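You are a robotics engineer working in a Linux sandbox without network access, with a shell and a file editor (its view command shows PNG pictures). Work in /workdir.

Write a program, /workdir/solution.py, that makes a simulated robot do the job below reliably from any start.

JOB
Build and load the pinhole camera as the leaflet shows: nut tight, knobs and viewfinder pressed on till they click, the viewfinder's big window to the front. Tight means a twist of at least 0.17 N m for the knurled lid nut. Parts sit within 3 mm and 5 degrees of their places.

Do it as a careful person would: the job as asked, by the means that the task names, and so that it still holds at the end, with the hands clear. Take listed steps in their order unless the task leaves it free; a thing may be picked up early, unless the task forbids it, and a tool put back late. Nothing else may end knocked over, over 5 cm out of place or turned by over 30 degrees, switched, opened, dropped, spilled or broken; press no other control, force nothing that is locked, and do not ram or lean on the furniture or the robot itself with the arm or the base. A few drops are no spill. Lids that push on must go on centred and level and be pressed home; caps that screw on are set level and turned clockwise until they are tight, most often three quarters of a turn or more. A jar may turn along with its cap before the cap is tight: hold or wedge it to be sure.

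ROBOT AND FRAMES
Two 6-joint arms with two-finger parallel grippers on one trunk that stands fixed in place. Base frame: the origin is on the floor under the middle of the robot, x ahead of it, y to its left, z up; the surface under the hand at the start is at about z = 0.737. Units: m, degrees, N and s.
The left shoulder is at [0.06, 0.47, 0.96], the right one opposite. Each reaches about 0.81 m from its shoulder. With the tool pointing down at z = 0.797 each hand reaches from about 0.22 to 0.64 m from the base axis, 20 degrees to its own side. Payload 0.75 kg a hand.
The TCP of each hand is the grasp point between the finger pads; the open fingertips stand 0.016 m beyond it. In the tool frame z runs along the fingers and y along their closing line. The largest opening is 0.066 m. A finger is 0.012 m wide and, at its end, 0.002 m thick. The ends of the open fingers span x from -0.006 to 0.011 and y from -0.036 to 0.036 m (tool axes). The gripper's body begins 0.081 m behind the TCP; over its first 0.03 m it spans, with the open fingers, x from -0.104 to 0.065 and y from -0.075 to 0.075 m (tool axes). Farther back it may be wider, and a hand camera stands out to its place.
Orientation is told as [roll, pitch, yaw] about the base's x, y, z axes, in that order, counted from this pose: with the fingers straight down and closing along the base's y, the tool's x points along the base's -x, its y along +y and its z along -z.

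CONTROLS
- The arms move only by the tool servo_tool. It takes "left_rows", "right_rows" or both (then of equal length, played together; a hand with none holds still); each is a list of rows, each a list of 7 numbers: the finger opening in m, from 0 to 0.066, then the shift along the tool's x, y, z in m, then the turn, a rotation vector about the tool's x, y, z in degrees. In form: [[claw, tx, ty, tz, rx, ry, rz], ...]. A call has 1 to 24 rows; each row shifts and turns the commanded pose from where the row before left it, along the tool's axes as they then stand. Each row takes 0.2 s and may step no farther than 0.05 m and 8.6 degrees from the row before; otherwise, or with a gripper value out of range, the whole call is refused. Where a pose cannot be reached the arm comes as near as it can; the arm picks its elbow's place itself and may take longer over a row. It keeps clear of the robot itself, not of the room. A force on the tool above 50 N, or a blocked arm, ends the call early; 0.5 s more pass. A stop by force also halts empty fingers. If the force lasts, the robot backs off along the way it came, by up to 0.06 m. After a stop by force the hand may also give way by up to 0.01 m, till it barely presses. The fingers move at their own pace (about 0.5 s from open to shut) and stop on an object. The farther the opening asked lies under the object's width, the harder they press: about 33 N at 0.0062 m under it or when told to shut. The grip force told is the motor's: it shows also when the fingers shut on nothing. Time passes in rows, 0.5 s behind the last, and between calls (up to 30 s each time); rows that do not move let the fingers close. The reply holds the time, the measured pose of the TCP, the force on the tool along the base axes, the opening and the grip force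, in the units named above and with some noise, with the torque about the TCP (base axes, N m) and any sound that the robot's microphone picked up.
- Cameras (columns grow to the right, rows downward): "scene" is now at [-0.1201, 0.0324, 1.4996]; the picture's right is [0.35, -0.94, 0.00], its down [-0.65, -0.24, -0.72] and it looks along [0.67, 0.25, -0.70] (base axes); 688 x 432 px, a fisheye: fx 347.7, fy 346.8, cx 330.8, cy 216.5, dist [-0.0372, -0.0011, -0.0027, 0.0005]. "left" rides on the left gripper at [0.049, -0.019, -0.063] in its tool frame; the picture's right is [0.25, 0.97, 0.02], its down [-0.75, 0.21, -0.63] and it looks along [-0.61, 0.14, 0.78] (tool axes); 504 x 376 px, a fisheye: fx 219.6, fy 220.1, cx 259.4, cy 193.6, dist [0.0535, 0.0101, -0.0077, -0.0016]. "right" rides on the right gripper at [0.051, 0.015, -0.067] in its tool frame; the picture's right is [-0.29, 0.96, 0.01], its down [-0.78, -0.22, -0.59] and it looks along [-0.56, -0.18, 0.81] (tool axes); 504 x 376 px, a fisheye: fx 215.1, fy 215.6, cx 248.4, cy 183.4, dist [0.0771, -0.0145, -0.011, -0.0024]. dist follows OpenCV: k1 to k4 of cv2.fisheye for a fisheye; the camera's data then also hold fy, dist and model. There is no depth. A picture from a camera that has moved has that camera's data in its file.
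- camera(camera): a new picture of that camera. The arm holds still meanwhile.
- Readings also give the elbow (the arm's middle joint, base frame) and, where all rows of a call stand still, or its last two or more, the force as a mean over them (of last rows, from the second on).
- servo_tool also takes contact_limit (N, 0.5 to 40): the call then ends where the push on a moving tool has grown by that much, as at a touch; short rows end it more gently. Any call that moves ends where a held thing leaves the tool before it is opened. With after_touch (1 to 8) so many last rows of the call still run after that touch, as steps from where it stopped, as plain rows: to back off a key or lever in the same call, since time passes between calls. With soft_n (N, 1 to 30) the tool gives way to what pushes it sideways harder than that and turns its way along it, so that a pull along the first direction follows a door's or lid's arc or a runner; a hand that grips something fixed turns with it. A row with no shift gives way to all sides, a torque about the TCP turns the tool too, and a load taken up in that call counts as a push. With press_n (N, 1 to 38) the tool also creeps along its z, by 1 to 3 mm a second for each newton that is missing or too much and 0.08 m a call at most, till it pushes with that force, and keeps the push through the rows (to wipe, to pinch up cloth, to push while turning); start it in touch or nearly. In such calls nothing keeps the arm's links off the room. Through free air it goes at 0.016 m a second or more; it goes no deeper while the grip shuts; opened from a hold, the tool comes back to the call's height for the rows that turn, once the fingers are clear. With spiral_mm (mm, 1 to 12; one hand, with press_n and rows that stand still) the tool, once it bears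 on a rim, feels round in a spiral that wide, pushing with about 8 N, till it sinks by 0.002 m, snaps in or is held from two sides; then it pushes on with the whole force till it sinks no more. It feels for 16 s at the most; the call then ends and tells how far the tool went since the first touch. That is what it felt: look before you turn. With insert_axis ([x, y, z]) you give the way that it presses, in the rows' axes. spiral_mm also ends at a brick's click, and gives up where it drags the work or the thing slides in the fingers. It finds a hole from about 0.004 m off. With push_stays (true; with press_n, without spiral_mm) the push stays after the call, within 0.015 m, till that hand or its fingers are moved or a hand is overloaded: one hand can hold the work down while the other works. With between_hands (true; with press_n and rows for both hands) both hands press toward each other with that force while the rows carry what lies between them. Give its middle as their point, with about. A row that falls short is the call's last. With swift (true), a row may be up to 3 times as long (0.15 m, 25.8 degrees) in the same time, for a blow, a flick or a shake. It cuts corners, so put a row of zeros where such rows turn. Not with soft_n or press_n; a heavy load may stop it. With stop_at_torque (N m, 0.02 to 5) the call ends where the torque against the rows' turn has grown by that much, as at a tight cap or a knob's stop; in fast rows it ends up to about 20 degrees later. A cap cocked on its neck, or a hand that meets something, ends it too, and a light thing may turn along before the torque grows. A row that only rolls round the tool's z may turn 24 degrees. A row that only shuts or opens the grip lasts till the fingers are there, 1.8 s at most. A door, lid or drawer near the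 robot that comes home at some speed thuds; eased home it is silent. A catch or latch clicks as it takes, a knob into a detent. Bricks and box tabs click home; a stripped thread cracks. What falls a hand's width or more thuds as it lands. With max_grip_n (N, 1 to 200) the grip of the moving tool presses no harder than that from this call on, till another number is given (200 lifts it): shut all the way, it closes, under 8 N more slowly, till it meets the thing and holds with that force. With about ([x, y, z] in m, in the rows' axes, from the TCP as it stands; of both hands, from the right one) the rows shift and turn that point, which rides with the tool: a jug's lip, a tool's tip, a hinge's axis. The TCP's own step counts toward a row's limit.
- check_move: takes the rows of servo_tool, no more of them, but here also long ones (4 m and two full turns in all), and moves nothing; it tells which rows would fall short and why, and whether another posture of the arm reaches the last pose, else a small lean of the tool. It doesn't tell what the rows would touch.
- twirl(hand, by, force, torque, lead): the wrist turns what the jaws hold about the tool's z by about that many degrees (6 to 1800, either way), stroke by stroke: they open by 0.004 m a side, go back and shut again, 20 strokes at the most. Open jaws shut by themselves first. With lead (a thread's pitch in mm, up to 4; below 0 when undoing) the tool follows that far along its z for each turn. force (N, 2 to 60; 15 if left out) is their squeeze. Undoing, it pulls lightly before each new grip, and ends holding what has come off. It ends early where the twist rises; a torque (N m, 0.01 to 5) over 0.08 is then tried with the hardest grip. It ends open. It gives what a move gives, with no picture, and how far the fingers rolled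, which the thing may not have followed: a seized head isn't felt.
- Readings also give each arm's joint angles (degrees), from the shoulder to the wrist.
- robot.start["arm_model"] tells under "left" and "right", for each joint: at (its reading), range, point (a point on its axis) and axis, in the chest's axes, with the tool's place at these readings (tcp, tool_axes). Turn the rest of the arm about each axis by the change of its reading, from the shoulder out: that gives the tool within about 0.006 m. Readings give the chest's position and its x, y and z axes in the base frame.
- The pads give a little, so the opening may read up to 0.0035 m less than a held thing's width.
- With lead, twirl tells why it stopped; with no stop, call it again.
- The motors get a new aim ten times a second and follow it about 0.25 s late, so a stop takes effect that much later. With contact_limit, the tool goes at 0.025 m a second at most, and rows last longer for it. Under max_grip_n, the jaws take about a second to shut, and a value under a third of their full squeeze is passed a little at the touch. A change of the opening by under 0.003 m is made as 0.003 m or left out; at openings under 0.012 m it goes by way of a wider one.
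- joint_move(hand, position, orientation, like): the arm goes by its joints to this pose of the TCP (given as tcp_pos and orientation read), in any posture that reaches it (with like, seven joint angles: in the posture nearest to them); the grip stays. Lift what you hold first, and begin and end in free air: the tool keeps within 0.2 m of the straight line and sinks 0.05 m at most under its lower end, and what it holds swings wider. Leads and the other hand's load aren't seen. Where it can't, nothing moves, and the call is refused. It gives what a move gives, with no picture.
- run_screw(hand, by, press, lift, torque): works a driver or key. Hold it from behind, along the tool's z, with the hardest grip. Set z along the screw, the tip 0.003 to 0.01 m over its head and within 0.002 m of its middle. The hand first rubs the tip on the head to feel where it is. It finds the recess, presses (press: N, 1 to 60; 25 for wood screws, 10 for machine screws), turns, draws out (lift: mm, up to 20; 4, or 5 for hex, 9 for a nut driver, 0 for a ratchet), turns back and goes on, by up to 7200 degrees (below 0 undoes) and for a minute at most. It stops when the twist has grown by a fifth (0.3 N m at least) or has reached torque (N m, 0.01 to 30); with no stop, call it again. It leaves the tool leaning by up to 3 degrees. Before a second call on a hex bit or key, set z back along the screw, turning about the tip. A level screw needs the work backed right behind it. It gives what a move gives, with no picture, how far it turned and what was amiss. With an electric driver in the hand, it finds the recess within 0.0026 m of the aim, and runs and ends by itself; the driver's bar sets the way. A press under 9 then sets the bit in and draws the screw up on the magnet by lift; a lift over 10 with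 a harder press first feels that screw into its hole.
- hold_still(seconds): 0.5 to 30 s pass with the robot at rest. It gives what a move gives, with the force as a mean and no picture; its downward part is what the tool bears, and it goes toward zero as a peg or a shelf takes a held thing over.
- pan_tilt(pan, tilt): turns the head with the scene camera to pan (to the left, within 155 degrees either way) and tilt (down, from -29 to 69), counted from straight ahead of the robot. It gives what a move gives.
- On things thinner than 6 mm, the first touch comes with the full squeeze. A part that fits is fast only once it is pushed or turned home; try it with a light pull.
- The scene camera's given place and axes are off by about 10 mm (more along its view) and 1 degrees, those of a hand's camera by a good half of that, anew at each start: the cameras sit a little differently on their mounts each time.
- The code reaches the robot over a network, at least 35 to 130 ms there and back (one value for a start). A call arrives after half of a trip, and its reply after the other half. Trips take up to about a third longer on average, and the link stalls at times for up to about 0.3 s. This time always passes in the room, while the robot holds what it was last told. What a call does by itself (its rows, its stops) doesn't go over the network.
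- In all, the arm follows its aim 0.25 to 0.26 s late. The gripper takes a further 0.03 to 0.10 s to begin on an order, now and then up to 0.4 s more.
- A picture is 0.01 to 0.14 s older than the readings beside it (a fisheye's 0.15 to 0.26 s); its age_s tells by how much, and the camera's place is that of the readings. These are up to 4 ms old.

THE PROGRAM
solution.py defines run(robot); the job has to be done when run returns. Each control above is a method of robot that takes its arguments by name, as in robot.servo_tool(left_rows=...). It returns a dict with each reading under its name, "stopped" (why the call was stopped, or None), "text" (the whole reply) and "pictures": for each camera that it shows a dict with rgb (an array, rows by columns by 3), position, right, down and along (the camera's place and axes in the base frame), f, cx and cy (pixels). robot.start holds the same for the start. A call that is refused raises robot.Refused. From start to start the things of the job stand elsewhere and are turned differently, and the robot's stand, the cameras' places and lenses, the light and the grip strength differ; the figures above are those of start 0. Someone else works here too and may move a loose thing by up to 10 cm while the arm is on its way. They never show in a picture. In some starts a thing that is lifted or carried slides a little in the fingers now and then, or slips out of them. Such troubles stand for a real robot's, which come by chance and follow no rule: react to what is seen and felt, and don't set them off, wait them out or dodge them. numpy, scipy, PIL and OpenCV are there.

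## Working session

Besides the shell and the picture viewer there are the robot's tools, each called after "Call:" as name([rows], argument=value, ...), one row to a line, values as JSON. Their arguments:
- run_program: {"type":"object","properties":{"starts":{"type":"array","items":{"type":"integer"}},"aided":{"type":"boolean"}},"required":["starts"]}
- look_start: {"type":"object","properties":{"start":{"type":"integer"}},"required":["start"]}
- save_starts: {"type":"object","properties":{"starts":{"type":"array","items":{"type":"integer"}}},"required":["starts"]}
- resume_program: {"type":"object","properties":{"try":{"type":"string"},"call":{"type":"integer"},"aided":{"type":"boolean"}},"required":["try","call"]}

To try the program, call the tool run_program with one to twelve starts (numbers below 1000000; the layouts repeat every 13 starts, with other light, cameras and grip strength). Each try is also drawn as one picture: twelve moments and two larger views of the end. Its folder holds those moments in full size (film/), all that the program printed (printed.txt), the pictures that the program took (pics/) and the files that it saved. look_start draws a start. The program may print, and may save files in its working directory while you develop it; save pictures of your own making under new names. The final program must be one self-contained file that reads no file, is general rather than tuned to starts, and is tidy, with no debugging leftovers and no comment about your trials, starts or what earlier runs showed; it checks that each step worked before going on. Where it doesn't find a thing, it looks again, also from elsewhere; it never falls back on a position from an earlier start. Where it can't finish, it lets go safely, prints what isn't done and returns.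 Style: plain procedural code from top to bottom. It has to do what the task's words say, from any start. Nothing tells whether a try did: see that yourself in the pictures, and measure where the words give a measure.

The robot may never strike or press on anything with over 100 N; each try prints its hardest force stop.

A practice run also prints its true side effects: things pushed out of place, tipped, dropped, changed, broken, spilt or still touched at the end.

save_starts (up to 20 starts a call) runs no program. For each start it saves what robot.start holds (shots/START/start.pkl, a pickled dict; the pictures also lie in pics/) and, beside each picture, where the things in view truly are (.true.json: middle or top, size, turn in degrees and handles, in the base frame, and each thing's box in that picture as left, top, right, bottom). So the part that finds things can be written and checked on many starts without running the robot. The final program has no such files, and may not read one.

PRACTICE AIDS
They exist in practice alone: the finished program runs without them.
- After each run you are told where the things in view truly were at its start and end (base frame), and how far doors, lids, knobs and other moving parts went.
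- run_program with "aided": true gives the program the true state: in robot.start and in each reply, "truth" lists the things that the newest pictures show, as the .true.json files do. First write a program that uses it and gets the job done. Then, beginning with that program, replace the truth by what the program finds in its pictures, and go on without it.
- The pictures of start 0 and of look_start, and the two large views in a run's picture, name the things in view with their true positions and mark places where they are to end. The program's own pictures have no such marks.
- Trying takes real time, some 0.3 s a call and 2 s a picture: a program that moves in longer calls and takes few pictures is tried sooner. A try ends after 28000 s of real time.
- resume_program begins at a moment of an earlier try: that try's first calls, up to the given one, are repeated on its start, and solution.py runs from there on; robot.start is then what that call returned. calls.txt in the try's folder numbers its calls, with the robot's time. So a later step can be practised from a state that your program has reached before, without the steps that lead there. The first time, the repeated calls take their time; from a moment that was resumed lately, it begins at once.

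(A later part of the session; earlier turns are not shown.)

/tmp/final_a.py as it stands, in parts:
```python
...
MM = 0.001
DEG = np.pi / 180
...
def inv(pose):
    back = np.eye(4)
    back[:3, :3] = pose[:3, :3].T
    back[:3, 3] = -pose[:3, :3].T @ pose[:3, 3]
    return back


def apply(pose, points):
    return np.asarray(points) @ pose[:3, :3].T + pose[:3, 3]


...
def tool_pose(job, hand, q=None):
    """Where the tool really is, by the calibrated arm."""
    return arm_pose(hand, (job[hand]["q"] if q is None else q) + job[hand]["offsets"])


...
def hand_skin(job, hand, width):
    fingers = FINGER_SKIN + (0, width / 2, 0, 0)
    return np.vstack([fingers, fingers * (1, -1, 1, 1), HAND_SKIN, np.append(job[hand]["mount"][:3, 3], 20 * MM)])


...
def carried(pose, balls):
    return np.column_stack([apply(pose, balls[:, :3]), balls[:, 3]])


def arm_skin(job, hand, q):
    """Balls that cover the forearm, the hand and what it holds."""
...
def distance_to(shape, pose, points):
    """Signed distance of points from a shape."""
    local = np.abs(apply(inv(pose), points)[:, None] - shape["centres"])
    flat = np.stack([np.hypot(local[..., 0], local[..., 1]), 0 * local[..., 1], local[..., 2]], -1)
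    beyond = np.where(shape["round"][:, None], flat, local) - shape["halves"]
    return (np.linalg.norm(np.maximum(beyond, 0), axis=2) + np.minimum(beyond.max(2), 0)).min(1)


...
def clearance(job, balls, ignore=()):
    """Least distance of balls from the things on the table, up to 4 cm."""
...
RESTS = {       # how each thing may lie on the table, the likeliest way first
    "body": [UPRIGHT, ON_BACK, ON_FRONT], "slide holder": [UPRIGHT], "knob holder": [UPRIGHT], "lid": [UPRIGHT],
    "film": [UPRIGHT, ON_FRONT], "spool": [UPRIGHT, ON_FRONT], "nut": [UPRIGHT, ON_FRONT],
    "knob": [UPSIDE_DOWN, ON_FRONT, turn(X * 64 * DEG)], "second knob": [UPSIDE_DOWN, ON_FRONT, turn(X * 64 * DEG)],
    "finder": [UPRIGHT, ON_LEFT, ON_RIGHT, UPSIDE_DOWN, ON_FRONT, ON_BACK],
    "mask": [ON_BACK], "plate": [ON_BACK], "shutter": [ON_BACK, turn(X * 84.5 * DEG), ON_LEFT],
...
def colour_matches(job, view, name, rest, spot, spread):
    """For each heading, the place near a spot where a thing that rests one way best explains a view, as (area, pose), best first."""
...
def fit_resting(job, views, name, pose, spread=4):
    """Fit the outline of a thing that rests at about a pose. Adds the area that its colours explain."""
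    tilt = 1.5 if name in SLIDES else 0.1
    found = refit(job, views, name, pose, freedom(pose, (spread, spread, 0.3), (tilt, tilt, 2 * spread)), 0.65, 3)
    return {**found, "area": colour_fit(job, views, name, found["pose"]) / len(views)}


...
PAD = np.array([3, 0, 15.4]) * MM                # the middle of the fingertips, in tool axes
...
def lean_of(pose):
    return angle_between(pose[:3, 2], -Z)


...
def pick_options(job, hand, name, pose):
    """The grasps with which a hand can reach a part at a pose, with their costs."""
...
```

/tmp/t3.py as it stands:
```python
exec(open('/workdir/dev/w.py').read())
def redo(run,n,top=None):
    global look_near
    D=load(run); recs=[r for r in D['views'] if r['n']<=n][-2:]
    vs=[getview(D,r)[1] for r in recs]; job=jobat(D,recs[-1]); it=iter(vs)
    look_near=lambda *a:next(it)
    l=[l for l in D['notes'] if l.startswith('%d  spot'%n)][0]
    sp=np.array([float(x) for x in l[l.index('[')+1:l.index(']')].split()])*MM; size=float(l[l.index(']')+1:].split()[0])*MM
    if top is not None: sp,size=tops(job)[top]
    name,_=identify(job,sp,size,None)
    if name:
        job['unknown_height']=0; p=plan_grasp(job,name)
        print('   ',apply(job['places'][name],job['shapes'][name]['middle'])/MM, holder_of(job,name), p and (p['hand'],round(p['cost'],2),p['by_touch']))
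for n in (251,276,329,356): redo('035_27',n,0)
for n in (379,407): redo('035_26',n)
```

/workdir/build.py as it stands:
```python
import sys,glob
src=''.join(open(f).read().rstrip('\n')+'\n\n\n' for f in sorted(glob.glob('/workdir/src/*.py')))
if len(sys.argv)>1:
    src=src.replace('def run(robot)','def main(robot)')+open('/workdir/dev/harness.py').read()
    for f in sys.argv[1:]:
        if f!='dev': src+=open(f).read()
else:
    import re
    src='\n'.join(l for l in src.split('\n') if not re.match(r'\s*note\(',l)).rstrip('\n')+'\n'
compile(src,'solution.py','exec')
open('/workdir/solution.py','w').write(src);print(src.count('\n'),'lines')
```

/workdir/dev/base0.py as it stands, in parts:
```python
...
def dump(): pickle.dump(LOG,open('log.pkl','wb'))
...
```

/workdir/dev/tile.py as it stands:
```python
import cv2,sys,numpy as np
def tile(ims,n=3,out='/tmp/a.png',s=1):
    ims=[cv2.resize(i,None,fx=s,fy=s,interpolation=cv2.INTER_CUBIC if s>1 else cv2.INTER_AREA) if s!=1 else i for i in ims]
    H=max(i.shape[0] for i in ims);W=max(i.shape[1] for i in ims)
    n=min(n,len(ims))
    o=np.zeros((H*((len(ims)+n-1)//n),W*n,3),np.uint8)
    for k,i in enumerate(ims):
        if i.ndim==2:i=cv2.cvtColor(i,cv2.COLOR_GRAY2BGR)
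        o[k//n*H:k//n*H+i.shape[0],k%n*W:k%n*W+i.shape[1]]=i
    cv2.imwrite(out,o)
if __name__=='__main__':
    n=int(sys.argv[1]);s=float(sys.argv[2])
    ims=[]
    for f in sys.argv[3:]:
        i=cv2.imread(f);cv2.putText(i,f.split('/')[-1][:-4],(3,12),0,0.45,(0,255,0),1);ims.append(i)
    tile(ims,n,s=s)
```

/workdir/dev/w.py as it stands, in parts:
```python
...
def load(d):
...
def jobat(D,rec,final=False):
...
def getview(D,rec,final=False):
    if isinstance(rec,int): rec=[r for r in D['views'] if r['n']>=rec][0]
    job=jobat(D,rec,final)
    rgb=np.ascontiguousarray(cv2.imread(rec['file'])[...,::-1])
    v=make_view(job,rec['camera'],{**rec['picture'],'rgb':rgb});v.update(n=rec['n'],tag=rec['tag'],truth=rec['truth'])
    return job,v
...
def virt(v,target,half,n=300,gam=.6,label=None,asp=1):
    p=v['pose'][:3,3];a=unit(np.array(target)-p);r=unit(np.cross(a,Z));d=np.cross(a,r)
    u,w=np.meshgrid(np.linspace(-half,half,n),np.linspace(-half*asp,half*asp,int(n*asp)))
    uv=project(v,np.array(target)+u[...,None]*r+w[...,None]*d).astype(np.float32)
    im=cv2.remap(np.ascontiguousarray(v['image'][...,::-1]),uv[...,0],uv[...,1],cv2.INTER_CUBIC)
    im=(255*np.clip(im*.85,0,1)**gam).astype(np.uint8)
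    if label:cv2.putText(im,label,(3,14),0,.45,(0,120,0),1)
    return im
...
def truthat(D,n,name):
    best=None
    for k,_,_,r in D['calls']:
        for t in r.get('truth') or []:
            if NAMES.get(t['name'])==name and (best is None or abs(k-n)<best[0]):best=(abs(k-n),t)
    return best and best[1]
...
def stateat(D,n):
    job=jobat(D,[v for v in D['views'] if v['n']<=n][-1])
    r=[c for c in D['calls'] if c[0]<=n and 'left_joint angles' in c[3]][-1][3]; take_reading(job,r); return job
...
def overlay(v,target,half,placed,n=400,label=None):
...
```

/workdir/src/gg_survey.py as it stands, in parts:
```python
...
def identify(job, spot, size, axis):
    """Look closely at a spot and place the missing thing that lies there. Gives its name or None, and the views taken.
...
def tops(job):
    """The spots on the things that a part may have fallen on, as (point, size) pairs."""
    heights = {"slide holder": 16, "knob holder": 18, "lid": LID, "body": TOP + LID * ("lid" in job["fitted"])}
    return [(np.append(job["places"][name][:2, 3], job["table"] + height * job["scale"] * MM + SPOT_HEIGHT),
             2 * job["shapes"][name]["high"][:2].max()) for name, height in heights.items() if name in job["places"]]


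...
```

Call:
run_program(starts=[31,32,33,34,35,36,37,38], aided=true)

```text
start 31: the program ran to its end; ended at 2687 s after 1230 calls; force stops 0; side effects: none; picture: runs/037_start31/film.png
truly, at the start (base frame, m): pinhole camera body middle [0.56, 0.028, 0.785], turned -1.0 degrees; film roll middle [0.657, 0.125, 0.771], turned 71.0 degrees; empty spool middle [0.416, 0.113, 0.771], turned -15.0 degrees; frame mask middle [0.571, 0.314, 0.776], turned -120.0 degrees; pinhole plate middle [0.536, 0.335, 0.776], turned -120.0 degrees; shutter slide middle [0.5, 0.356, 0.778], turned 60.0 degrees; camera lid middle [0.6, -0.241, 0.748], turned -105.0 degrees; knurled lid nut middle [0.548, -0.058, 0.747], turned 126.0 degrees; winding knob middle [0.468, -0.189, 0.758], turned 21.0 degrees; winding knob middle [0.485, -0.228, 0.758], turned -78.0 degrees; viewfinder middle [0.542, 0.123, 0.751], turned 15.0 degrees; knob holder middle [0.477, -0.208, 0.75], turned -67.0 degrees; slide holder middle [0.535, 0.336, 0.749], turned -120.0 degrees
truly, at the end (base frame, m): pinhole camera body middle [0.321, -0.001, 0.785], turned -74.0 degrees; shutter slide middle [0.294, -0.008, 0.793], turned -74.0 degrees; camera lid middle [0.324, 0.001, 0.817], turned -74.0 degrees; knurled lid nut middle [0.322, 0.0, 0.827], turned 55.0 degrees; winding knob middle [0.345, -0.05, 0.818], turned -137.0 degrees; winding knob middle [0.315, 0.054, 0.818], turned -131.0 degrees; viewfinder middle [0.317, 0.028, 0.829], turned -75.0 degrees
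Searching for the parts.
The body has slipped out of the left hand.
Searching for the body.
The mask has slipped out of the left hand.
Searching for the mask.
The film has slipped out of the left hand.
Searching for the film.
The lid has slipped out of the right hand.
Searching for the lid.
The second knob has slipped out of the right hand.
Searching for the second knob.
The camera is built and loaded.

start 32: the program ran to its end; ended at 2558 s after 1184 calls; force stops 0; side effects: none; picture: runs/037_start32/film.png
truly, at the start (base frame, m): pinhole camera body middle [0.499, 0.166, 0.788], turned 109.0 degrees; film roll middle [0.732, 0.355, 0.773], turned -72.0 degrees; empty spool middle [0.722, -0.263, 0.773], turned -102.0 degrees; frame mask middle [0.5, 0.384, 0.778], turned 120.0 degrees; pinhole plate middle [0.461, 0.361, 0.778], turned -60.0 degrees; shutter slide middle [0.417, 0.336, 0.78], turned -60.0 degrees; camera lid middle [0.632, 0.118, 0.748], turned 114.0 degrees; knurled lid nut middle [0.463, -0.053, 0.747], turned 46.0 degrees; winding knob middle [0.538, -0.191, 0.759], turned 62.0 degrees; winding knob middle [0.561, -0.232, 0.759], turned 1.0 degrees; viewfinder middle [0.624, 0.285, 0.752], turned 36.0 degrees; knob holder middle [0.549, -0.212, 0.75], turned -61.0 degrees; slide holder middle [0.46, 0.361, 0.749], turned -60.0 degrees
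truly, at the end (base frame, m): pinhole camera body middle [0.327, 0.0, 0.788], turned -75.0 degrees; shutter slide middle [0.297, -0.008, 0.797], turned -75.0 degrees; camera lid middle [0.33, 0.0, 0.823], turned -75.0 degrees; knurled lid nut middle [0.328, 0.0, 0.834], turned 11.0 degrees; winding knob middle [0.321, 0.059, 0.825], turned 4.0 degrees; winding knob middle [0.352, -0.055, 0.825], turned 161.0 degrees; viewfinder middle [0.323, 0.03, 0.836], turned -76.0 degrees; slide holder middle [0.457, 0.361, 0.749], turned -60.0 degrees
Searching for the parts.
The body has slipped out of the left hand.
Searching for the body.
The mask has slipped out of the left hand.
Searching for the mask.
The shutter has slipped out of the left hand.
Searching for the shutter.
Searching for the shutter.
The spool has slipped out of the right hand.
Searching for the spool.
The lid has slipped out of the left hand.
Searching for the lid.
The nut has slipped out of the right hand.
Searching for the nut.
The second knob has slipped out of the right hand.
Searching for the second knob.
The finder has slipped out of the left hand.
Searching for the finder.
The camera is built and loaded.

start 33: the program ran to its end; ended at 1909 s after 891 calls; force stops 0; side effects: none; picture: runs/037_start33/film.png
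truly, at the start (base frame, m): pinhole camera body middle [0.572, 0.003, 0.791], turned -166.0 degrees; film roll middle [0.487, -0.278, 0.775], turned 73.0 degrees; empty spool middle [0.665, 0.129, 0.775], turned -80.0 degrees; frame mask middle [0.546, 0.324, 0.781], turned 91.0 degrees; pinhole plate middle [0.498, 0.323, 0.781], turned -89.0 degrees; shutter slide middle [0.449, 0.322, 0.783], turned -89.0 degrees; camera lid middle [0.384, -0.082, 0.75], turned -163.0 degrees; knurled lid nut middle [0.56, -0.112, 0.749], turned -178.0 degrees; winding knob middle [0.55, -0.193, 0.762], turned 73.0 degrees; winding knob middle [0.561, -0.239, 0.762], turned 167.0 degrees; viewfinder middle [0.483, 0.234, 0.754], turned 164.0 degrees; slide holder middle [0.499, 0.323, 0.751], turned -89.0 degrees; knob holder middle [0.556, -0.216, 0.752], turned -76.0 degrees
truly, at the end (base frame, m): pinhole camera body middle [0.318, 0.003, 0.791], turned -80.0 degrees; shutter slide middle [0.288, -0.002, 0.8], turned -80.0 degrees; camera lid middle [0.323, 0.004, 0.827], turned -80.0 degrees; knurled lid nut middle [0.32, 0.003, 0.837], turned 106.0 degrees; winding knob middle [0.34, -0.053, 0.828], turned -20.0 degrees; winding knob middle [0.319, 0.064, 0.828], turned -62.0 degrees; viewfinder middle [0.318, 0.035, 0.839], turned -81.0 degrees
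Searching for the parts.
The body has slipped out of the right hand.
Searching for the body.
The mask has slipped out of the left hand.
Searching for the mask.
The plate has slipped out of the left hand.
Searching for the plate.
The lid has slipped out of the right hand.
Searching for the lid.
The camera is built and loaded.

start 34: the program ran to its end; ended at 2594 s after 1156 calls; force stops 0; side effects: none; picture: runs/037_start34/film.png
truly, at the start (base frame, m): pinhole camera body middle [0.595, 0.1, 0.776], turned -89.0 degrees; film roll middle [0.563, 0.273, 0.762], turned 139.0 degrees; empty spool middle [0.529, 0.353, 0.762], turned -170.0 degrees; frame mask middle [0.474, 0.384, 0.767], turned 82.0 degrees; pinhole plate middle [0.429, 0.39, 0.767], turned -98.0 degrees; shutter slide middle [0.385, 0.396, 0.769], turned -98.0 degrees; camera lid middle [0.556, -0.261, 0.738], turned -21.0 degrees; knurled lid nut middle [0.455, 0.027, 0.737], turned -101.0 degrees; winding knob middle [0.601, -0.114, 0.745], turned 3.0 degrees; winding knob middle [0.401, -0.204, 0.749], turned -11.0 degrees; viewfinder middle [0.657, 0.236, 0.741], turned 150.0 degrees; slide holder middle [0.431, 0.39, 0.739], turned -98.0 degrees; knob holder middle [0.41, -0.184, 0.74], turned -114.0 degrees
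truly, at the end (base frame, m): pinhole camera body middle [0.324, 0.001, 0.776], turned -79.0 degrees; shutter slide middle [0.295, -0.004, 0.785], turned -79.0 degrees; camera lid middle [0.327, 0.002, 0.81], turned -79.0 degrees; knurled lid nut middle [0.325, 0.002, 0.82], turned -107.0 degrees; winding knob middle [0.322, 0.058, 0.811], turned 54.0 degrees; winding knob middle [0.344, -0.051, 0.811], turned -154.0 degrees; viewfinder middle [0.622, 0.232, 0.74], turned 20.0 degrees; slide holder middle [0.429, 0.39, 0.739], turned -98.0 degrees
Searching for the parts.
The mask has slipped out of the left hand.
Searching for the mask.
The film has slipped out of the left hand.
Searching for the film.
The lid has slipped out of the right hand.
Searching for the lid.
The second knob has slipped out of the right hand.
Searching for the second knob.
The finder has slipped out of the left hand.
Searching for the finder.
Searching for the finder.
Searching for the finder.
Searching for the finder.
Searching for the finder.
The camera is built and loaded.

start 35: the program ran to its end; ended at 2722 s after 1212 calls; force stops 1, the hardest at 54 N; side effects: none; picture: runs/037_start35/film.png
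truly, at the start (base frame, m): pinhole camera body middle [0.577, 0.067, 0.792], turned -20.0 degrees; film roll middle [0.645, 0.188, 0.777], turned -105.0 degrees; empty spool middle [0.568, -0.254, 0.777], turned -175.0 degrees; frame mask middle [0.614, 0.342, 0.782], turned 91.0 degrees; pinhole plate middle [0.572, 0.341, 0.782], turned -89.0 degrees; shutter slide middle [0.526, 0.341, 0.784], turned -89.0 degrees; camera lid middle [0.679, -0.237, 0.754], turned 113.0 degrees; knurled lid nut middle [0.528, -0.158, 0.753], turned -16.0 degrees; winding knob middle [0.448, -0.196, 0.765], turned 169.0 degrees; winding knob middle [0.436, -0.237, 0.765], turned 30.0 degrees; viewfinder middle [0.454, 0.042, 0.758], turned 73.0 degrees; slide holder middle [0.571, 0.341, 0.755], turned -89.0 degrees
truly, at the end (base frame, m): pinhole camera body middle [0.316, -0.011, 0.792], turned -74.0 degrees; frame mask middle [0.564, 0.345, 0.764], turned 91.0 degrees; shutter slide middle [0.289, -0.019, 0.8], turned -74.0 degrees; camera lid middle [0.32, -0.011, 0.824], turned -74.0 degrees; knurled lid nut middle [0.317, -0.011, 0.833], turned -142.0 degrees; winding knob middle [0.34, -0.061, 0.825], turned -179.0 degrees; winding knob middle [0.31, 0.043, 0.825], turned 138.0 degrees; viewfinder middle [0.312, 0.016, 0.835], turned -74.0 degrees
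Searching for the parts.
The mask has slipped out of the left hand.
Searching for the mask.
The mask has slipped out of the left hand.
Searching for the mask.
Searching for the mask.
Searching for the mask.
Searching for the mask.
The plate has slipped out of the left hand.
Searching for the plate.
The plate has slipped out of the left hand.
Searching for the plate.
The shutter has slipped out of the left hand.
Searching for the shutter.
The film has slipped out of the left hand.
Searching for the film.
The lid has slipped out of the right hand.
Searching for the lid.
Searching for the lid.
The camera is built and loaded.

start 36: the program ran to its end; ended at 508 s after 214 calls; force stops 0; side effects: none; picture: runs/037_start36/film.png
truly, at the start (base frame, m): pinhole camera body middle [0.541, 0.093, 0.796], turned 27.0 degrees; film roll middle [0.434, -0.296, 0.781], turned -48.0 degrees; empty spool middle [0.408, 0.137, 0.781], turned 92.0 degrees; frame mask middle [0.514, 0.291, 0.786], turned 64.0 degrees; pinhole plate middle [0.473, 0.312, 0.786], turned -116.0 degrees; shutter slide middle [0.432, 0.332, 0.788], turned -116.0 degrees; camera lid middle [0.656, -0.265, 0.757], turned 52.0 degrees; knurled lid nut middle [0.461, -0.06, 0.756], turned 67.0 degrees; winding knob middle [0.474, -0.158, 0.768], turned 180.0 degrees; winding knob middle [0.454, -0.198, 0.768], turned -121.0 degrees; slide holder middle [0.474, 0.311, 0.758], turned -116.0 degrees; knob holder middle [0.464, -0.178, 0.759], turned -117.0 degrees
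truly, at the end (base frame, m): pinhole camera body middle [0.431, -0.015, 0.782], turned 3.0 degrees; film roll middle [0.434, -0.296, 0.781], turned -48.0 degrees; empty spool middle [0.391, 0.165, 0.781], turned 90.0 degrees; frame mask middle [0.514, 0.291, 0.786], turned 64.0 degrees; pinhole plate middle [0.473, 0.312, 0.786], turned -116.0 degrees; shutter slide middle [0.432, 0.332, 0.788], turned -116.0 degrees; camera lid middle [0.656, -0.265, 0.757], turned 52.0 degrees; knurled lid nut middle [0.455, -0.066, 0.76], turned 4.0 degrees; winding knob middle [0.474, -0.158, 0.768], turned 180.0 degrees; viewfinder middle [0.644, 0.144, 0.76], turned 119.0 degrees; knob holder middle [0.464, -0.178, 0.759], turned -117.0 degrees; slide holder middle [0.474, 0.311, 0.758], turned -116.0 degrees
Searching for the parts.
The body has slipped out of the left hand.
Searching for the body.
Searching for the body.
Searching for the body.
Searching for the body.

start 37: the program ran to its end; ended at 1708 s after 741 calls; force stops 0; side effects: none; picture: runs/037_start37/film.png
truly, at the start (base frame, m): pinhole camera body middle [0.435, -0.299, 0.786], turned 92.0 degrees; film roll middle [0.381, 0.046, 0.771], turned -98.0 degrees; empty spool middle [0.517, -0.105, 0.771], turned -12.0 degrees; frame mask middle [0.559, 0.207, 0.776], turned 90.0 degrees; pinhole plate middle [0.513, 0.207, 0.776], turned -90.0 degrees; shutter slide middle [0.468, 0.207, 0.778], turned -92.0 degrees; camera lid middle [0.755, -0.321, 0.747], turned 21.0 degrees; knurled lid nut middle [0.664, -0.168, 0.746], turned -51.0 degrees; winding knob middle [0.529, -0.287, 0.754], turned -49.0 degrees; winding knob middle [0.509, -0.385, 0.758], turned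 170.0 degrees; viewfinder middle [0.614, 0.104, 0.751], turned -10.0 degrees; slide holder middle [0.515, 0.207, 0.748], turned -90.0 degrees; knob holder middle [0.514, -0.364, 0.749], turned -102.0 degrees
truly, at the end (base frame, m): pinhole camera body middle [0.324, 0.005, 0.786], turned -75.0 degrees; film roll middle [0.392, 0.189, 0.771], turned -68.0 degrees; empty spool middle [0.517, -0.105, 0.771], turned -12.0 degrees; frame mask middle [0.338, 0.009, 0.778], turned 105.0 degrees; pinhole plate middle [0.308, 0.0, 0.778], turned 105.0 degrees; shutter slide middle [0.393, -0.002, 0.743], turned 158.0 degrees; camera lid middle [0.755, -0.321, 0.747], turned 21.0 degrees; knurled lid nut middle [0.664, -0.168, 0.746], turned -51.0 degrees; winding knob middle [0.529, -0.287, 0.754], turned -49.0 degrees; winding knob middle [0.509, -0.385, 0.758], turned 170.0 degrees; viewfinder middle [0.614, 0.104, 0.751], turned -10.0 degrees
Searching for the parts.
The body has slipped out of the right hand.
Searching for the body.
The mask has slipped out of the left hand.
Searching for the mask.
The plate has slipped out of the left hand.
Searching for the plate.
The shutter has slipped out of the left hand.
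Searching for the shutter.
Searching for the shutter.
Searching for the shutter.
Searching for the shutter.
Not done: fit the shutter, fit the film, fit the spool, fit the lid, fit the nut, tighten the nut, fit the knob, fit the second knob, fit the finder.

start 38: the program ran to its end; ended at 2502 s after 1185 calls; force stops 0; side effects: none; picture: runs/037_start38/film.png
truly, at the start (base frame, m): pinhole camera body middle [0.452, -0.083, 0.791], turned -7.0 degrees; film roll middle [0.625, -0.181, 0.776], turned 51.0 degrees; empty spool middle [0.557, 0.209, 0.776], turned 126.0 degrees; frame mask middle [0.454, 0.227, 0.781], turned 149.0 degrees; pinhole plate middle [0.431, 0.189, 0.781], turned -31.0 degrees; shutter slide middle [0.408, 0.151, 0.783], turned 149.0 degrees; camera lid middle [0.702, -0.287, 0.751], turned -67.0 degrees; knurled lid nut middle [0.636, -0.096, 0.75], turned -52.0 degrees; winding knob middle [0.568, -0.293, 0.763], turned 69.0 degrees; winding knob middle [0.602, -0.323, 0.763], turned -93.0 degrees; viewfinder middle [0.532, 0.096, 0.755], turned -166.0 degrees; slide holder middle [0.431, 0.188, 0.752], turned -31.0 degrees; camera leaflet middle [0.787, 0.121, 0.884], turned -68.0 degrees; knob holder middle [0.585, -0.308, 0.753], turned -42.0 degrees
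truly, at the end (base frame, m): pinhole camera body middle [0.328, -0.005, 0.791], turned -71.0 degrees; shutter slide middle [0.299, -0.015, 0.8], turned -72.0 degrees; camera lid middle [0.331, -0.003, 0.826], turned -71.0 degrees; knurled lid nut middle [0.329, -0.005, 0.837], turned 143.0 degrees; winding knob middle [0.356, -0.056, 0.827], turned 100.0 degrees; winding knob middle [0.318, 0.053, 0.827], turned 13.0 degrees; viewfinder middle [0.321, 0.025, 0.838], turned -70.0 degrees
Searching for the parts.
The body has slipped out of the right hand.
Searching for the body.
Searching for the body.
The mask has slipped out of the left hand.
Searching for the mask.
The plate has slipped out of the left hand.
Searching for the plate.
Searching for the plate.
The shutter has slipped out of the left hand.
Searching for the shutter.
The lid has slipped out of the right hand.
Searching for the lid.
The nut has slipped out of the right hand.
Searching for the nut.
The camera is built and loaded.
```

```bash
cd /workdir && python3 build.py >/dev/null; X="nests|holder moved|rub|hover|lower|sight|reach|tamp|press|came along|lies|peg"; echo 34; ./n 037_34 985 1160 "$X" | grep -A30 "INJECTED finder" | cut -c1-125 | head -30; echo 35; ./n 037_35 130 420 "$X" | grep -B40 "SKIPPED mask" | cut -c1-125; ./n 037_35 0 1300 | grep -B3 -i "stop\|force" | cut -c1-170 | head -8
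```

```text
34
35
218 place slide holder 0.853 211 [0.5 -0.9 -1.5] [0.8 -1.4 0.4]
223 spot [651 341 756.6] 26 2 None
227 spot [574.3 345.1 772.1] 120 2 ('mask', 0.96, 973, -0.0)
227 survey [] ['WRONG shutter 7 mm -179 deg']
227 fetch mask None
227 make room mask film 121 False
227 make room mask finder 271 False
227 make room mask body 342 False
227 make room mask nut 457 False
227 make room mask lid 478 False
227 make room mask spool 552 False
227 forget mask None
248 place slide holder 0.794 287 [-0.1 -0.1 0.3] [-0.1 0.3 0]
253 spot [651 344 756.6] 28 2 None
257 spot [573.5 346 772.1] 120 2 ('mask', 0.97, 992, -0.0)
257 survey [] ['WRONG shutter 7 mm 179 deg']
257 fetch mask None
257 make room mask film 120 False
257 make room mask finder 270 False
257 make room mask body 342 False
257 make room mask nut 457 False
257 make room mask lid 478 False
257 make room mask spool 551 False
257 forget mask None
277 place slide holder 0.792 287 [0 0 0] [0 0.1 0]
282 spot [651 344 756.6] 29.7 2 None
286 spot [573.2 345.9 772.1] 120 2 ('mask', 0.97, 987, 0.0)
286 survey [] ['WRONG shutter 7 mm 179 deg']
286 fetch mask None
286 make room mask film 120 False
286 make room mask finder 270 False
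286 make room mask body 342 False
286 make room mask nut 457 False
286 make room mask lid 478 False
286 make room mask spool 551 False
286 forget mask None
307 place slide holder 0.814 286 [0.1 -0.1 -0.2] [-0.5 0 0]
312 spot [651 344 756.6] 30.4 2 None
316 spot [573.4 345.9 772.1] 120 2 ('mask', 0.95, 986, -0.0)
316 survey [] ['WRONG shutter 7 mm -179 deg']
316 SKIPPED mask
371 down -0.109 [0.2 0.7]
374 closed plate 28 29 [-1.5 2.1 -1.6]
375 seat plate left False 0
376 REPLY servo_tool {'stopped in row 6 (left hand)': 'the held thing left the tool; the commanded pose is now the measured one'}
--
1115 press 21 [-1.6 -3.7 36.4] [56 5.9 92.7]
1116 press 24 [-2.9 -5.1 39.9] [56.1 5.9 92.7]
1117 press 27 [-11.4 -18 40.2] [56.1 6 92.8]
```

```bash
cd /workdir && X="nests|holder moved|rub|hover|lower|sight|reach|tamp|press|came along|lies|peg"; echo 36; ./n 037_36 95 215 "$X" | grep -A34 INJECTED | cut -c1-125; echo 37; ./n 037_37 400 742 "$X|place|down" | grep -A44 "INJECTED shutter" | cut -c1-110
```

```text
36
104 INJECTED body 7
105 STRAINED left [-0.3 -1.5 -1.5]
105 LOST body
126 spot [414 -16 758.2] 130 1 ('body', 0.93, 12881, -0.0)
126 survey [] ['WRONG shutter 10 mm 179 deg' 'WRONG spool 39 mm 0 deg' 'WRONG nut 13 mm 0 deg' 'WRONG finder 8 mm 179 deg']
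126 bring body [] [-97.9 -20.4 -36.5 -71.2 61.9 -52.9]
126 move to [330 0] -120 58 ('right', 1.05, 21)
128 STRAINED right [-1.2 -5.7 -4.4]
129 forget body None
152 spot [414 -16 758.2] 130 1 ('body', 0.93, 14372, -0.0)
152 survey [] ['WRONG shutter 10 mm 179 deg' 'WRONG spool 39 mm 0 deg' 'WRONG nut 13 mm 0 deg' 'WRONG finder 8 mm 179 deg']
152 bring body [] [-98 -20.6 -36.6 -71.6 61.7 -53.3]
152 move to [330 0] -120 58 ('right', 1.05, 21)
154 STRAINED right [-1.1 -6.2 -3.5]
155 forget body None
179 spot [411 -16 758.2] 124 1 ('body', 0.93, 14529, -0.0)
179 survey [] ['WRONG shutter 10 mm 179 deg' 'WRONG spool 39 mm 0 deg' 'WRONG nut 13 mm 0 deg' 'WRONG finder 8 mm 179 deg']
179 bring body [] [-97.6 -20.8 -36.6 -72 61.3 -53.9]
179 move to [330 0] -120 58 ('right', 1.05, 21)
183 place body 0.952 166 [0.3 -0.1 -0.6] [-0.1 -0.4 0.7]
185 STRAINED right [-0.6 -9.6 -6.6]
186 STRAINED right [-0.4 -8.4 -4.4]
187 STRAINED right [-2.4 -15.7 -6.8]
188 STRAINED right [-2 -14.3 -5.6]
188 down 31.5 [5.2 -0.2]
191 bring body [] [-97.9 -20.7 -36 -72.2 61.2 -54.6]
191 move to [330 0] -120 58 ('right', 1.04, 21)
193 place body 0.367 160 [7.2 3 0.4] [2.7 -0.3 3.1]
193 forget body None
214 spot [420 -13 758.2] 139 1 ('body', 0.92, 13950, -0.0)
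214 survey [] ['WRONG shutter 10 mm 179 deg' 'WRONG spool 39 mm 0 deg' 'WRONG nut 13 mm 0 deg' 'WRONG finder 8 mm 179 deg']
214 cpu 59.6
37
476 INJECTED shutter 7
476 REPLY servo_tool {'heard': 'thud'}
477 STRAINED left [-0.4 -1.9 2.5]
477 LOST shutter
505 spot [518.3 207.6 765.8] 124 2 None
511 spot [405 -13 749.9] 58.7 2 ('shutter', 0.75, 202, 0.1)
511 survey [] []
514 way round shutter [0.1 0.1 0.1 0]
516 way round shutter [0.1 0.1 0.1 0]
519 way round shutter [0.1 0.1 0.1 0]
522 way round shutter [0.1 0.1 0.1 0]
522 fetch shutter ('left', 6.34, 41)
527 forget shutter None
556 spot [408 -13 749.9] 56.9 2 ('shutter', 0.75, 208, 0.1)
556 survey [] []
559 way round shutter [0.1 0.1 0.1 0]
561 way round shutter [0.1 0.1 0.1 0]
563 way round shutter [0.7 0 0.7 0.7]
565 way round shutter [0.7 0 0.7 0.7]
565 fetch shutter None
565 rake shutter left 7.5 [-7.8 89.7 -14]
583 forget shutter None
612 spot [408 -13 749.9] 58.6 2 ('shutter', 0.78, 212, 0.1)
612 survey [] []
615 way round shutter [0.1 0 0.1 0]
617 way round shutter [1.1 0 1.1 1]
620 way round shutter [1.1 0 1.1 1]
623 way round shutter [1.9 0 1.9 1.9]
623 fetch shutter None
623 rake shutter left 7.5 [-8.4 89.6 -14]
636 forget shutter None
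665 spot [408 -10 749.9] 60.6 2 ('shutter', 0.81, 212, 0.1)
665 survey [] []
668 way round shutter [1 0 1 0.9]
671 way round shutter [2 0 2 1.9]
674 way round shutter [2 0 2 1.9]
677 way round shutter [3 0 3 2.9]
677 fetch shutter ('left', 3.66, 2)
695 closed shutter 25 25.9 [0.2 -2.5 -3.2]
696 seat shutter left False 0
707 meeting 0.744 [0.5 1.8 1.6 1 0 -0.4] [35.4 34.9 78.7 68.4 76.6 72.1] [56.7 16 77.6 1.6 56 -8.4]
707 way round in hand [-0.1 -0.5 -0.3 -0.3]
717 closed shutter 25 25.9 [-0.5 -0.2 0.1]
735 STRAINED right [-0.9 -6.8 -4.2]
741 cpu 157
```

```bash
cd /workdir && X="nests|holder moved|rub|hover|lower|sight|reach|tamp|press|came along|lies|peg"; ./n 037_34 0 1160 "$X" | grep -A24 "INJECTED finder" | cut -c1-110; cat > /tmp/v1.py <<'EOF'
exec(open('/workdir/dev/w.py').read())
ims=[]
D=load('037_36')
for n in (126,183):
    job,v=getview(D,n); P=jobat(D,[r for r in D['views'] if r['n']>=183][0])['places']['body']
    ims.append(overlay(v,apply(P,job['shapes']['body']['middle']),.12,[(job['shapes']['body'],P,[])],300,str(n)))
for n in (127,128,183,185,187):
    job=stateat(D,n); job['places']['body']=P; T=tool_pose(job,'right'); b=arm_skin(job,'right',job['right']['q'])
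    print(n,apply(inv(P)@T,PAD)/MM,(inv(P)@T)[:3,1],(inv(P)@T)[:3,2],clearance(job,b)/MM,job['right']['width'],job['reading']['right_force'])
print(truthat(D,183,'body'),apply(P,job['shapes']['body']['middle']),job['table'])
D=load('037_34'); t=truthat(D,1150,'finder'); print(t)
ns=[int(l.split()[0]) for l in D['notes'] if ' spot ' in l and "'finder'" in l][-2:]
for n in ns:
    job,v=getview(D,n); ims.append(virt(v,t['centre'],.06,300,label=str(n)))
tile(ims,4)
EOF
python3 /tmp/v1.py
```

```text
968 INJECTED finder 5
969 STRAINED left [-0.3 4.6 1.2]
969 LOST finder
996 spot [627 230 738.2] 42.5 2 ('finder', 0.61, 446, 1.0)
996 survey [] ['WRONG finder 0 mm -179 deg']
998 way round finder [0 1]
1000 way round finder [0 2]
1000 fetch finder ('left', 1.18, 15)
1004 place finder 0.572 575 [-5.1 -1.9 -1.3] [-1.3 -0.8 -1]
1004 forget finder None
1029 spot [627 230 738.2] 43.3 2 ('finder', 0.61, 449, 1.0)
1029 survey [] ['WRONG finder 0 mm -178 deg']
1031 way round finder [0 1]
1033 way round finder [0 2]
1033 fetch finder ('left', 1.19, 15)
1037 place finder 0.509 569 [-0.3 -0.4 -0.9] [-0.2 -0.9 -1.1]
1037 forget finder None
1061 spot [627 230 738.2] 43.6 2 ('finder', 0.59, 444, 1.0)
1061 survey [] ['WRONG finder 0 mm -178 deg']
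1064 way round finder [1 0]
1066 way round finder [0 0]
1068 way round finder [0 1]
1070 way round finder [0 1.5]
1070 fetch finder ('left', 1.21, 15)
1074 place finder 0.502 570 [-4.6 -2.5 -3] [-1.3 -0.7 -0.7]
127 [-15.22  76.96  72.28] [ 0.88 -0.1  -0.46] [-0.19 -0.97 -0.17] 40.0 0.066 [18.8, 19.8, -1.3]
128 [ 6.2  32.6  78.51] [ 0.97 -0.24  0.03] [-0.22 -0.93 -0.29] -0.04310264835991062 0.066 [9.5, 5.5, 11.9]
183 [-1.12 19.22 77.84] [ 0.97 -0.26  0.  ] [-0.25 -0.93 -0.26] -1.6321723406819837 0.066 [19.6, 16.9, -6.0]
185 [-0.76 22.76 75.85] [ 0.97 -0.25 -0.01] [-0.25 -0.93 -0.28] -3.84317704711451 0.0294 [10.1, 7.0, 20.1]
187 [ 0.79 22.73 73.84] [ 0.97 -0.24 -0.03] [-0.24 -0.93 -0.29] -6.084797669640804 0.0297 [-2.2, -8.1, 28.6]
{'name': 'pinhole camera body', 'centre': [0.419, -0.022, 0.782], 'size': [0.152, 0.065, 0.092], 'yaw': -4.0, 'tilt': 90, 'foot_top_z': [0.749, 0.814]} [ 0.42 -0.03  0.78] 0.7501818452219337
{'name': 'viewfinder', 'centre': [0.622, 0.232, 0.74], 'size': [0.018, 0.026, 0.021], 'yaw': 20.0, 'tilt': 90, 'foot_top_z': [0.731, 0.749]}
```

View /tmp/a.png

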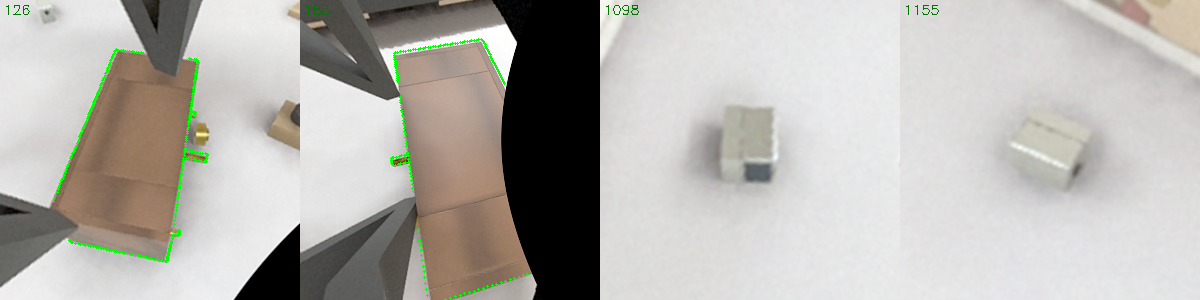

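```bash
cd /workdir && cat > /tmp/t6.py <<'EOF'
exec(open('/workdir/dev/w.py').read())
note=lambda *a:None
for d in sorted(glob.glob('/workdir/runs/03[3457]_start*')):
    D=load(d)
    for l in [l for l in D['notes'] if ' spot ' in l and " 2 ('finder'" in l][:3]:
        n=int(l.split()[0]); recs=[r for r in D['views'] if r['n']<=n][-2:]
        vs=[getview(D,r)[1] for r in recs]; job=jobat(D,recs[-1]); job['places'].pop('finder',None)
        sp=np.array([float(x) for x in l[l.index('[')+1:l.index(']')].split()])*MM; out=[]
        for rest in RESTS['finder']:
            P=colour_matches(job,vs[0],'finder',rest,sp,.033)[0][1]
            c=colour_matches(job,vs[0],'finder',rest,apply(P,job['shapes']['finder']['middle']),8*MM)
            f=max((fit_resting(job,vs,'finder',P) for _,P in c[:24:2]),key=merit); out.append('%2d/%d'%(f['share']*100,f['area']*1e6))
        print(d[-11:].replace('_start','_'),'tilt',truthat(D,n,'finder')['tilt'],'took',l.split()[-1][:-1],' '.join(out))
EOF
timeout 550 python3 /tmp/t6.py
```

```text
033_59 tilt 0 took 1.0 71/431 51/401 50/412 60/423 43/406 47/379
033_83 tilt 0 took 1.0 76/421 65/409 68/444 72/422 61/380 67/275
034_91 tilt 0 took 1.0 73/546 53/583 53/573 71/535 51/488 53/375
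034_91 tilt 0 took 1.0 71/525 52/569 53/560 73/526 46/480 50/380
034_92 tilt 0 took 1.0 75/353 45/278 50/365 63/351 50/327 45/245
034_92 tilt 0 took 1.0 75/372 60/332 52/366 63/363 50/316 52/258
034_93 tilt 0 took 1.0 71/517 57/525 59/538 66/509 52/448 49/397
034_97 tilt 0 took 1.0 65/496 59/504 62/505 70/490 53/447 51/344
034_98 tilt 0 took 1.0 75/561 51/530 50/445 65/522 36/480 43/412
035_23 tilt 0 took 1.0 58/287 51/302 58/288 56/296 50/262 50/187
035_24 tilt 0 took 1.0 73/266 49/246 50/279 61/260 46/222 49/170
035_26 tilt 0 took 1.0 76/519 52/531 49/523 70/505 46/461 51/360
035_27 tilt 0 took 1.0 63/344 50/371 32/321 60/334 36/270 37/185
035_30 tilt 0 took 1.0 71/559 60/551 60/570 65/553 50/479 49/356
037_32 tilt 0 took 1.0 72/566 55/539 55/515 68/550 45/513 50/425
037_32 tilt 90 took 0.0 51/496 64/536 64/550 55/527 30/403 30/348
037_34 tilt 90 took 1.0 60/446 68/482 68/478 69/434 40/358 45/280
037_34 tilt 90 took 1.0 61/447 70/494 68/486 70/440 42/370 45/307
037_34 tilt 90 took 1.0 57/444 66/488 65/483 69/440 47/419 47/331
037_35 tilt 0 took 1.0 69/490 53/513 56/490 67/485 50/450 52/403
037_36 tilt 0 took 1.0 65/242 52/275 51/277 58/235 46/195 39/124
037_37 tilt 0 took 1.0 68/454 54/481 53/469 63/446 49/413 52/368
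```

```bash
cd /workdir && cat > /tmp/t7.py <<'EOF'
exec(open('/tmp/t3.py').read().split('for n in (251')[0])
D=load('037_35'); n=257; recs=[r for r in D['views'] if r['n']<=n][-2:]
vs=[getview(D,r)[1] for r in recs]; job=jobat(D,recs[-1]); it=iter(vs); look_near=lambda *a:next(it)
identify(job,*tops(job)[0],None); job['unknown_height']=0
pickle.dump({k:v for k,v in job.items() if k not in ('shapes','robot')},open('/tmp/job_mask.pkl','wb'))
P=job['places']['mask']; H=job['places']['slide holder']; print(apply(inv(H)@P,job['shapes']['mask']['middle'])/MM,(inv(H)@P)[:3,0],job['scale'])
for c,g in sorted(pick_options(job,'left','mask',P),key=lambda o:o[0])[:60:10]:
    b=hand_skin(job,'left',g['width']+8*MM); b[:,3]+=np.clip(0.08*(PAD[2]-b[:,2]),0,5*MM); b=carried(P@g['pose'],b)
    print(round(c,1),round(lean_of(P@g['pose'])/DEG),g['by_touch'],{k:round((distance_to(job['shapes'][k],job['places'][k],b[:,:3])-b[:,3]).min()/MM,1).item() for k in ('slide holder','plate','shutter')})
EOF
python3 /tmp/t7.py; ./n 037_35 0 218 "nests|holder moved|rub|hover|lower|sight|reach|tamp|press|lies|peg|place" | grep -A14 "INJECTED mask" | cut -c1-110
```

```text
 spot [573.5  346.02 772.06] 120 2 ('mask', 0.97, 992, -0.0)
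[ 3.32  5.3  16.61] [-1.   -0.01  0.01] 0.9664219513963855
3.0 1 True {'slide holder': 2.3, 'plate': -3.0, 'shutter': 0.1}
3.6 14 True {'slide holder': 1.0, 'plate': -3.9, 'shutter': -7.7}
3.9 22 True {'slide holder': -0.6, 'plate': -6.9, 'shutter': -10.8}
5.0 52 True {'slide holder': -4.6, 'plate': -0.8, 'shutter': -6.2}
156 INJECTED mask 2
157 STRAINED left [-0.3 3.4 1.5]
157 LOST mask
180 survey [] ['WRONG shutter 8 mm 179 deg' 'WRONG mask 21 mm 0 deg']
180 fetch mask ('left', 0.89, 1)
193 down 0.926 [-0.2 -0.7]
195 closed mask 0 2.9 [-1 -0.5 0.6]
196 LOST mask
```

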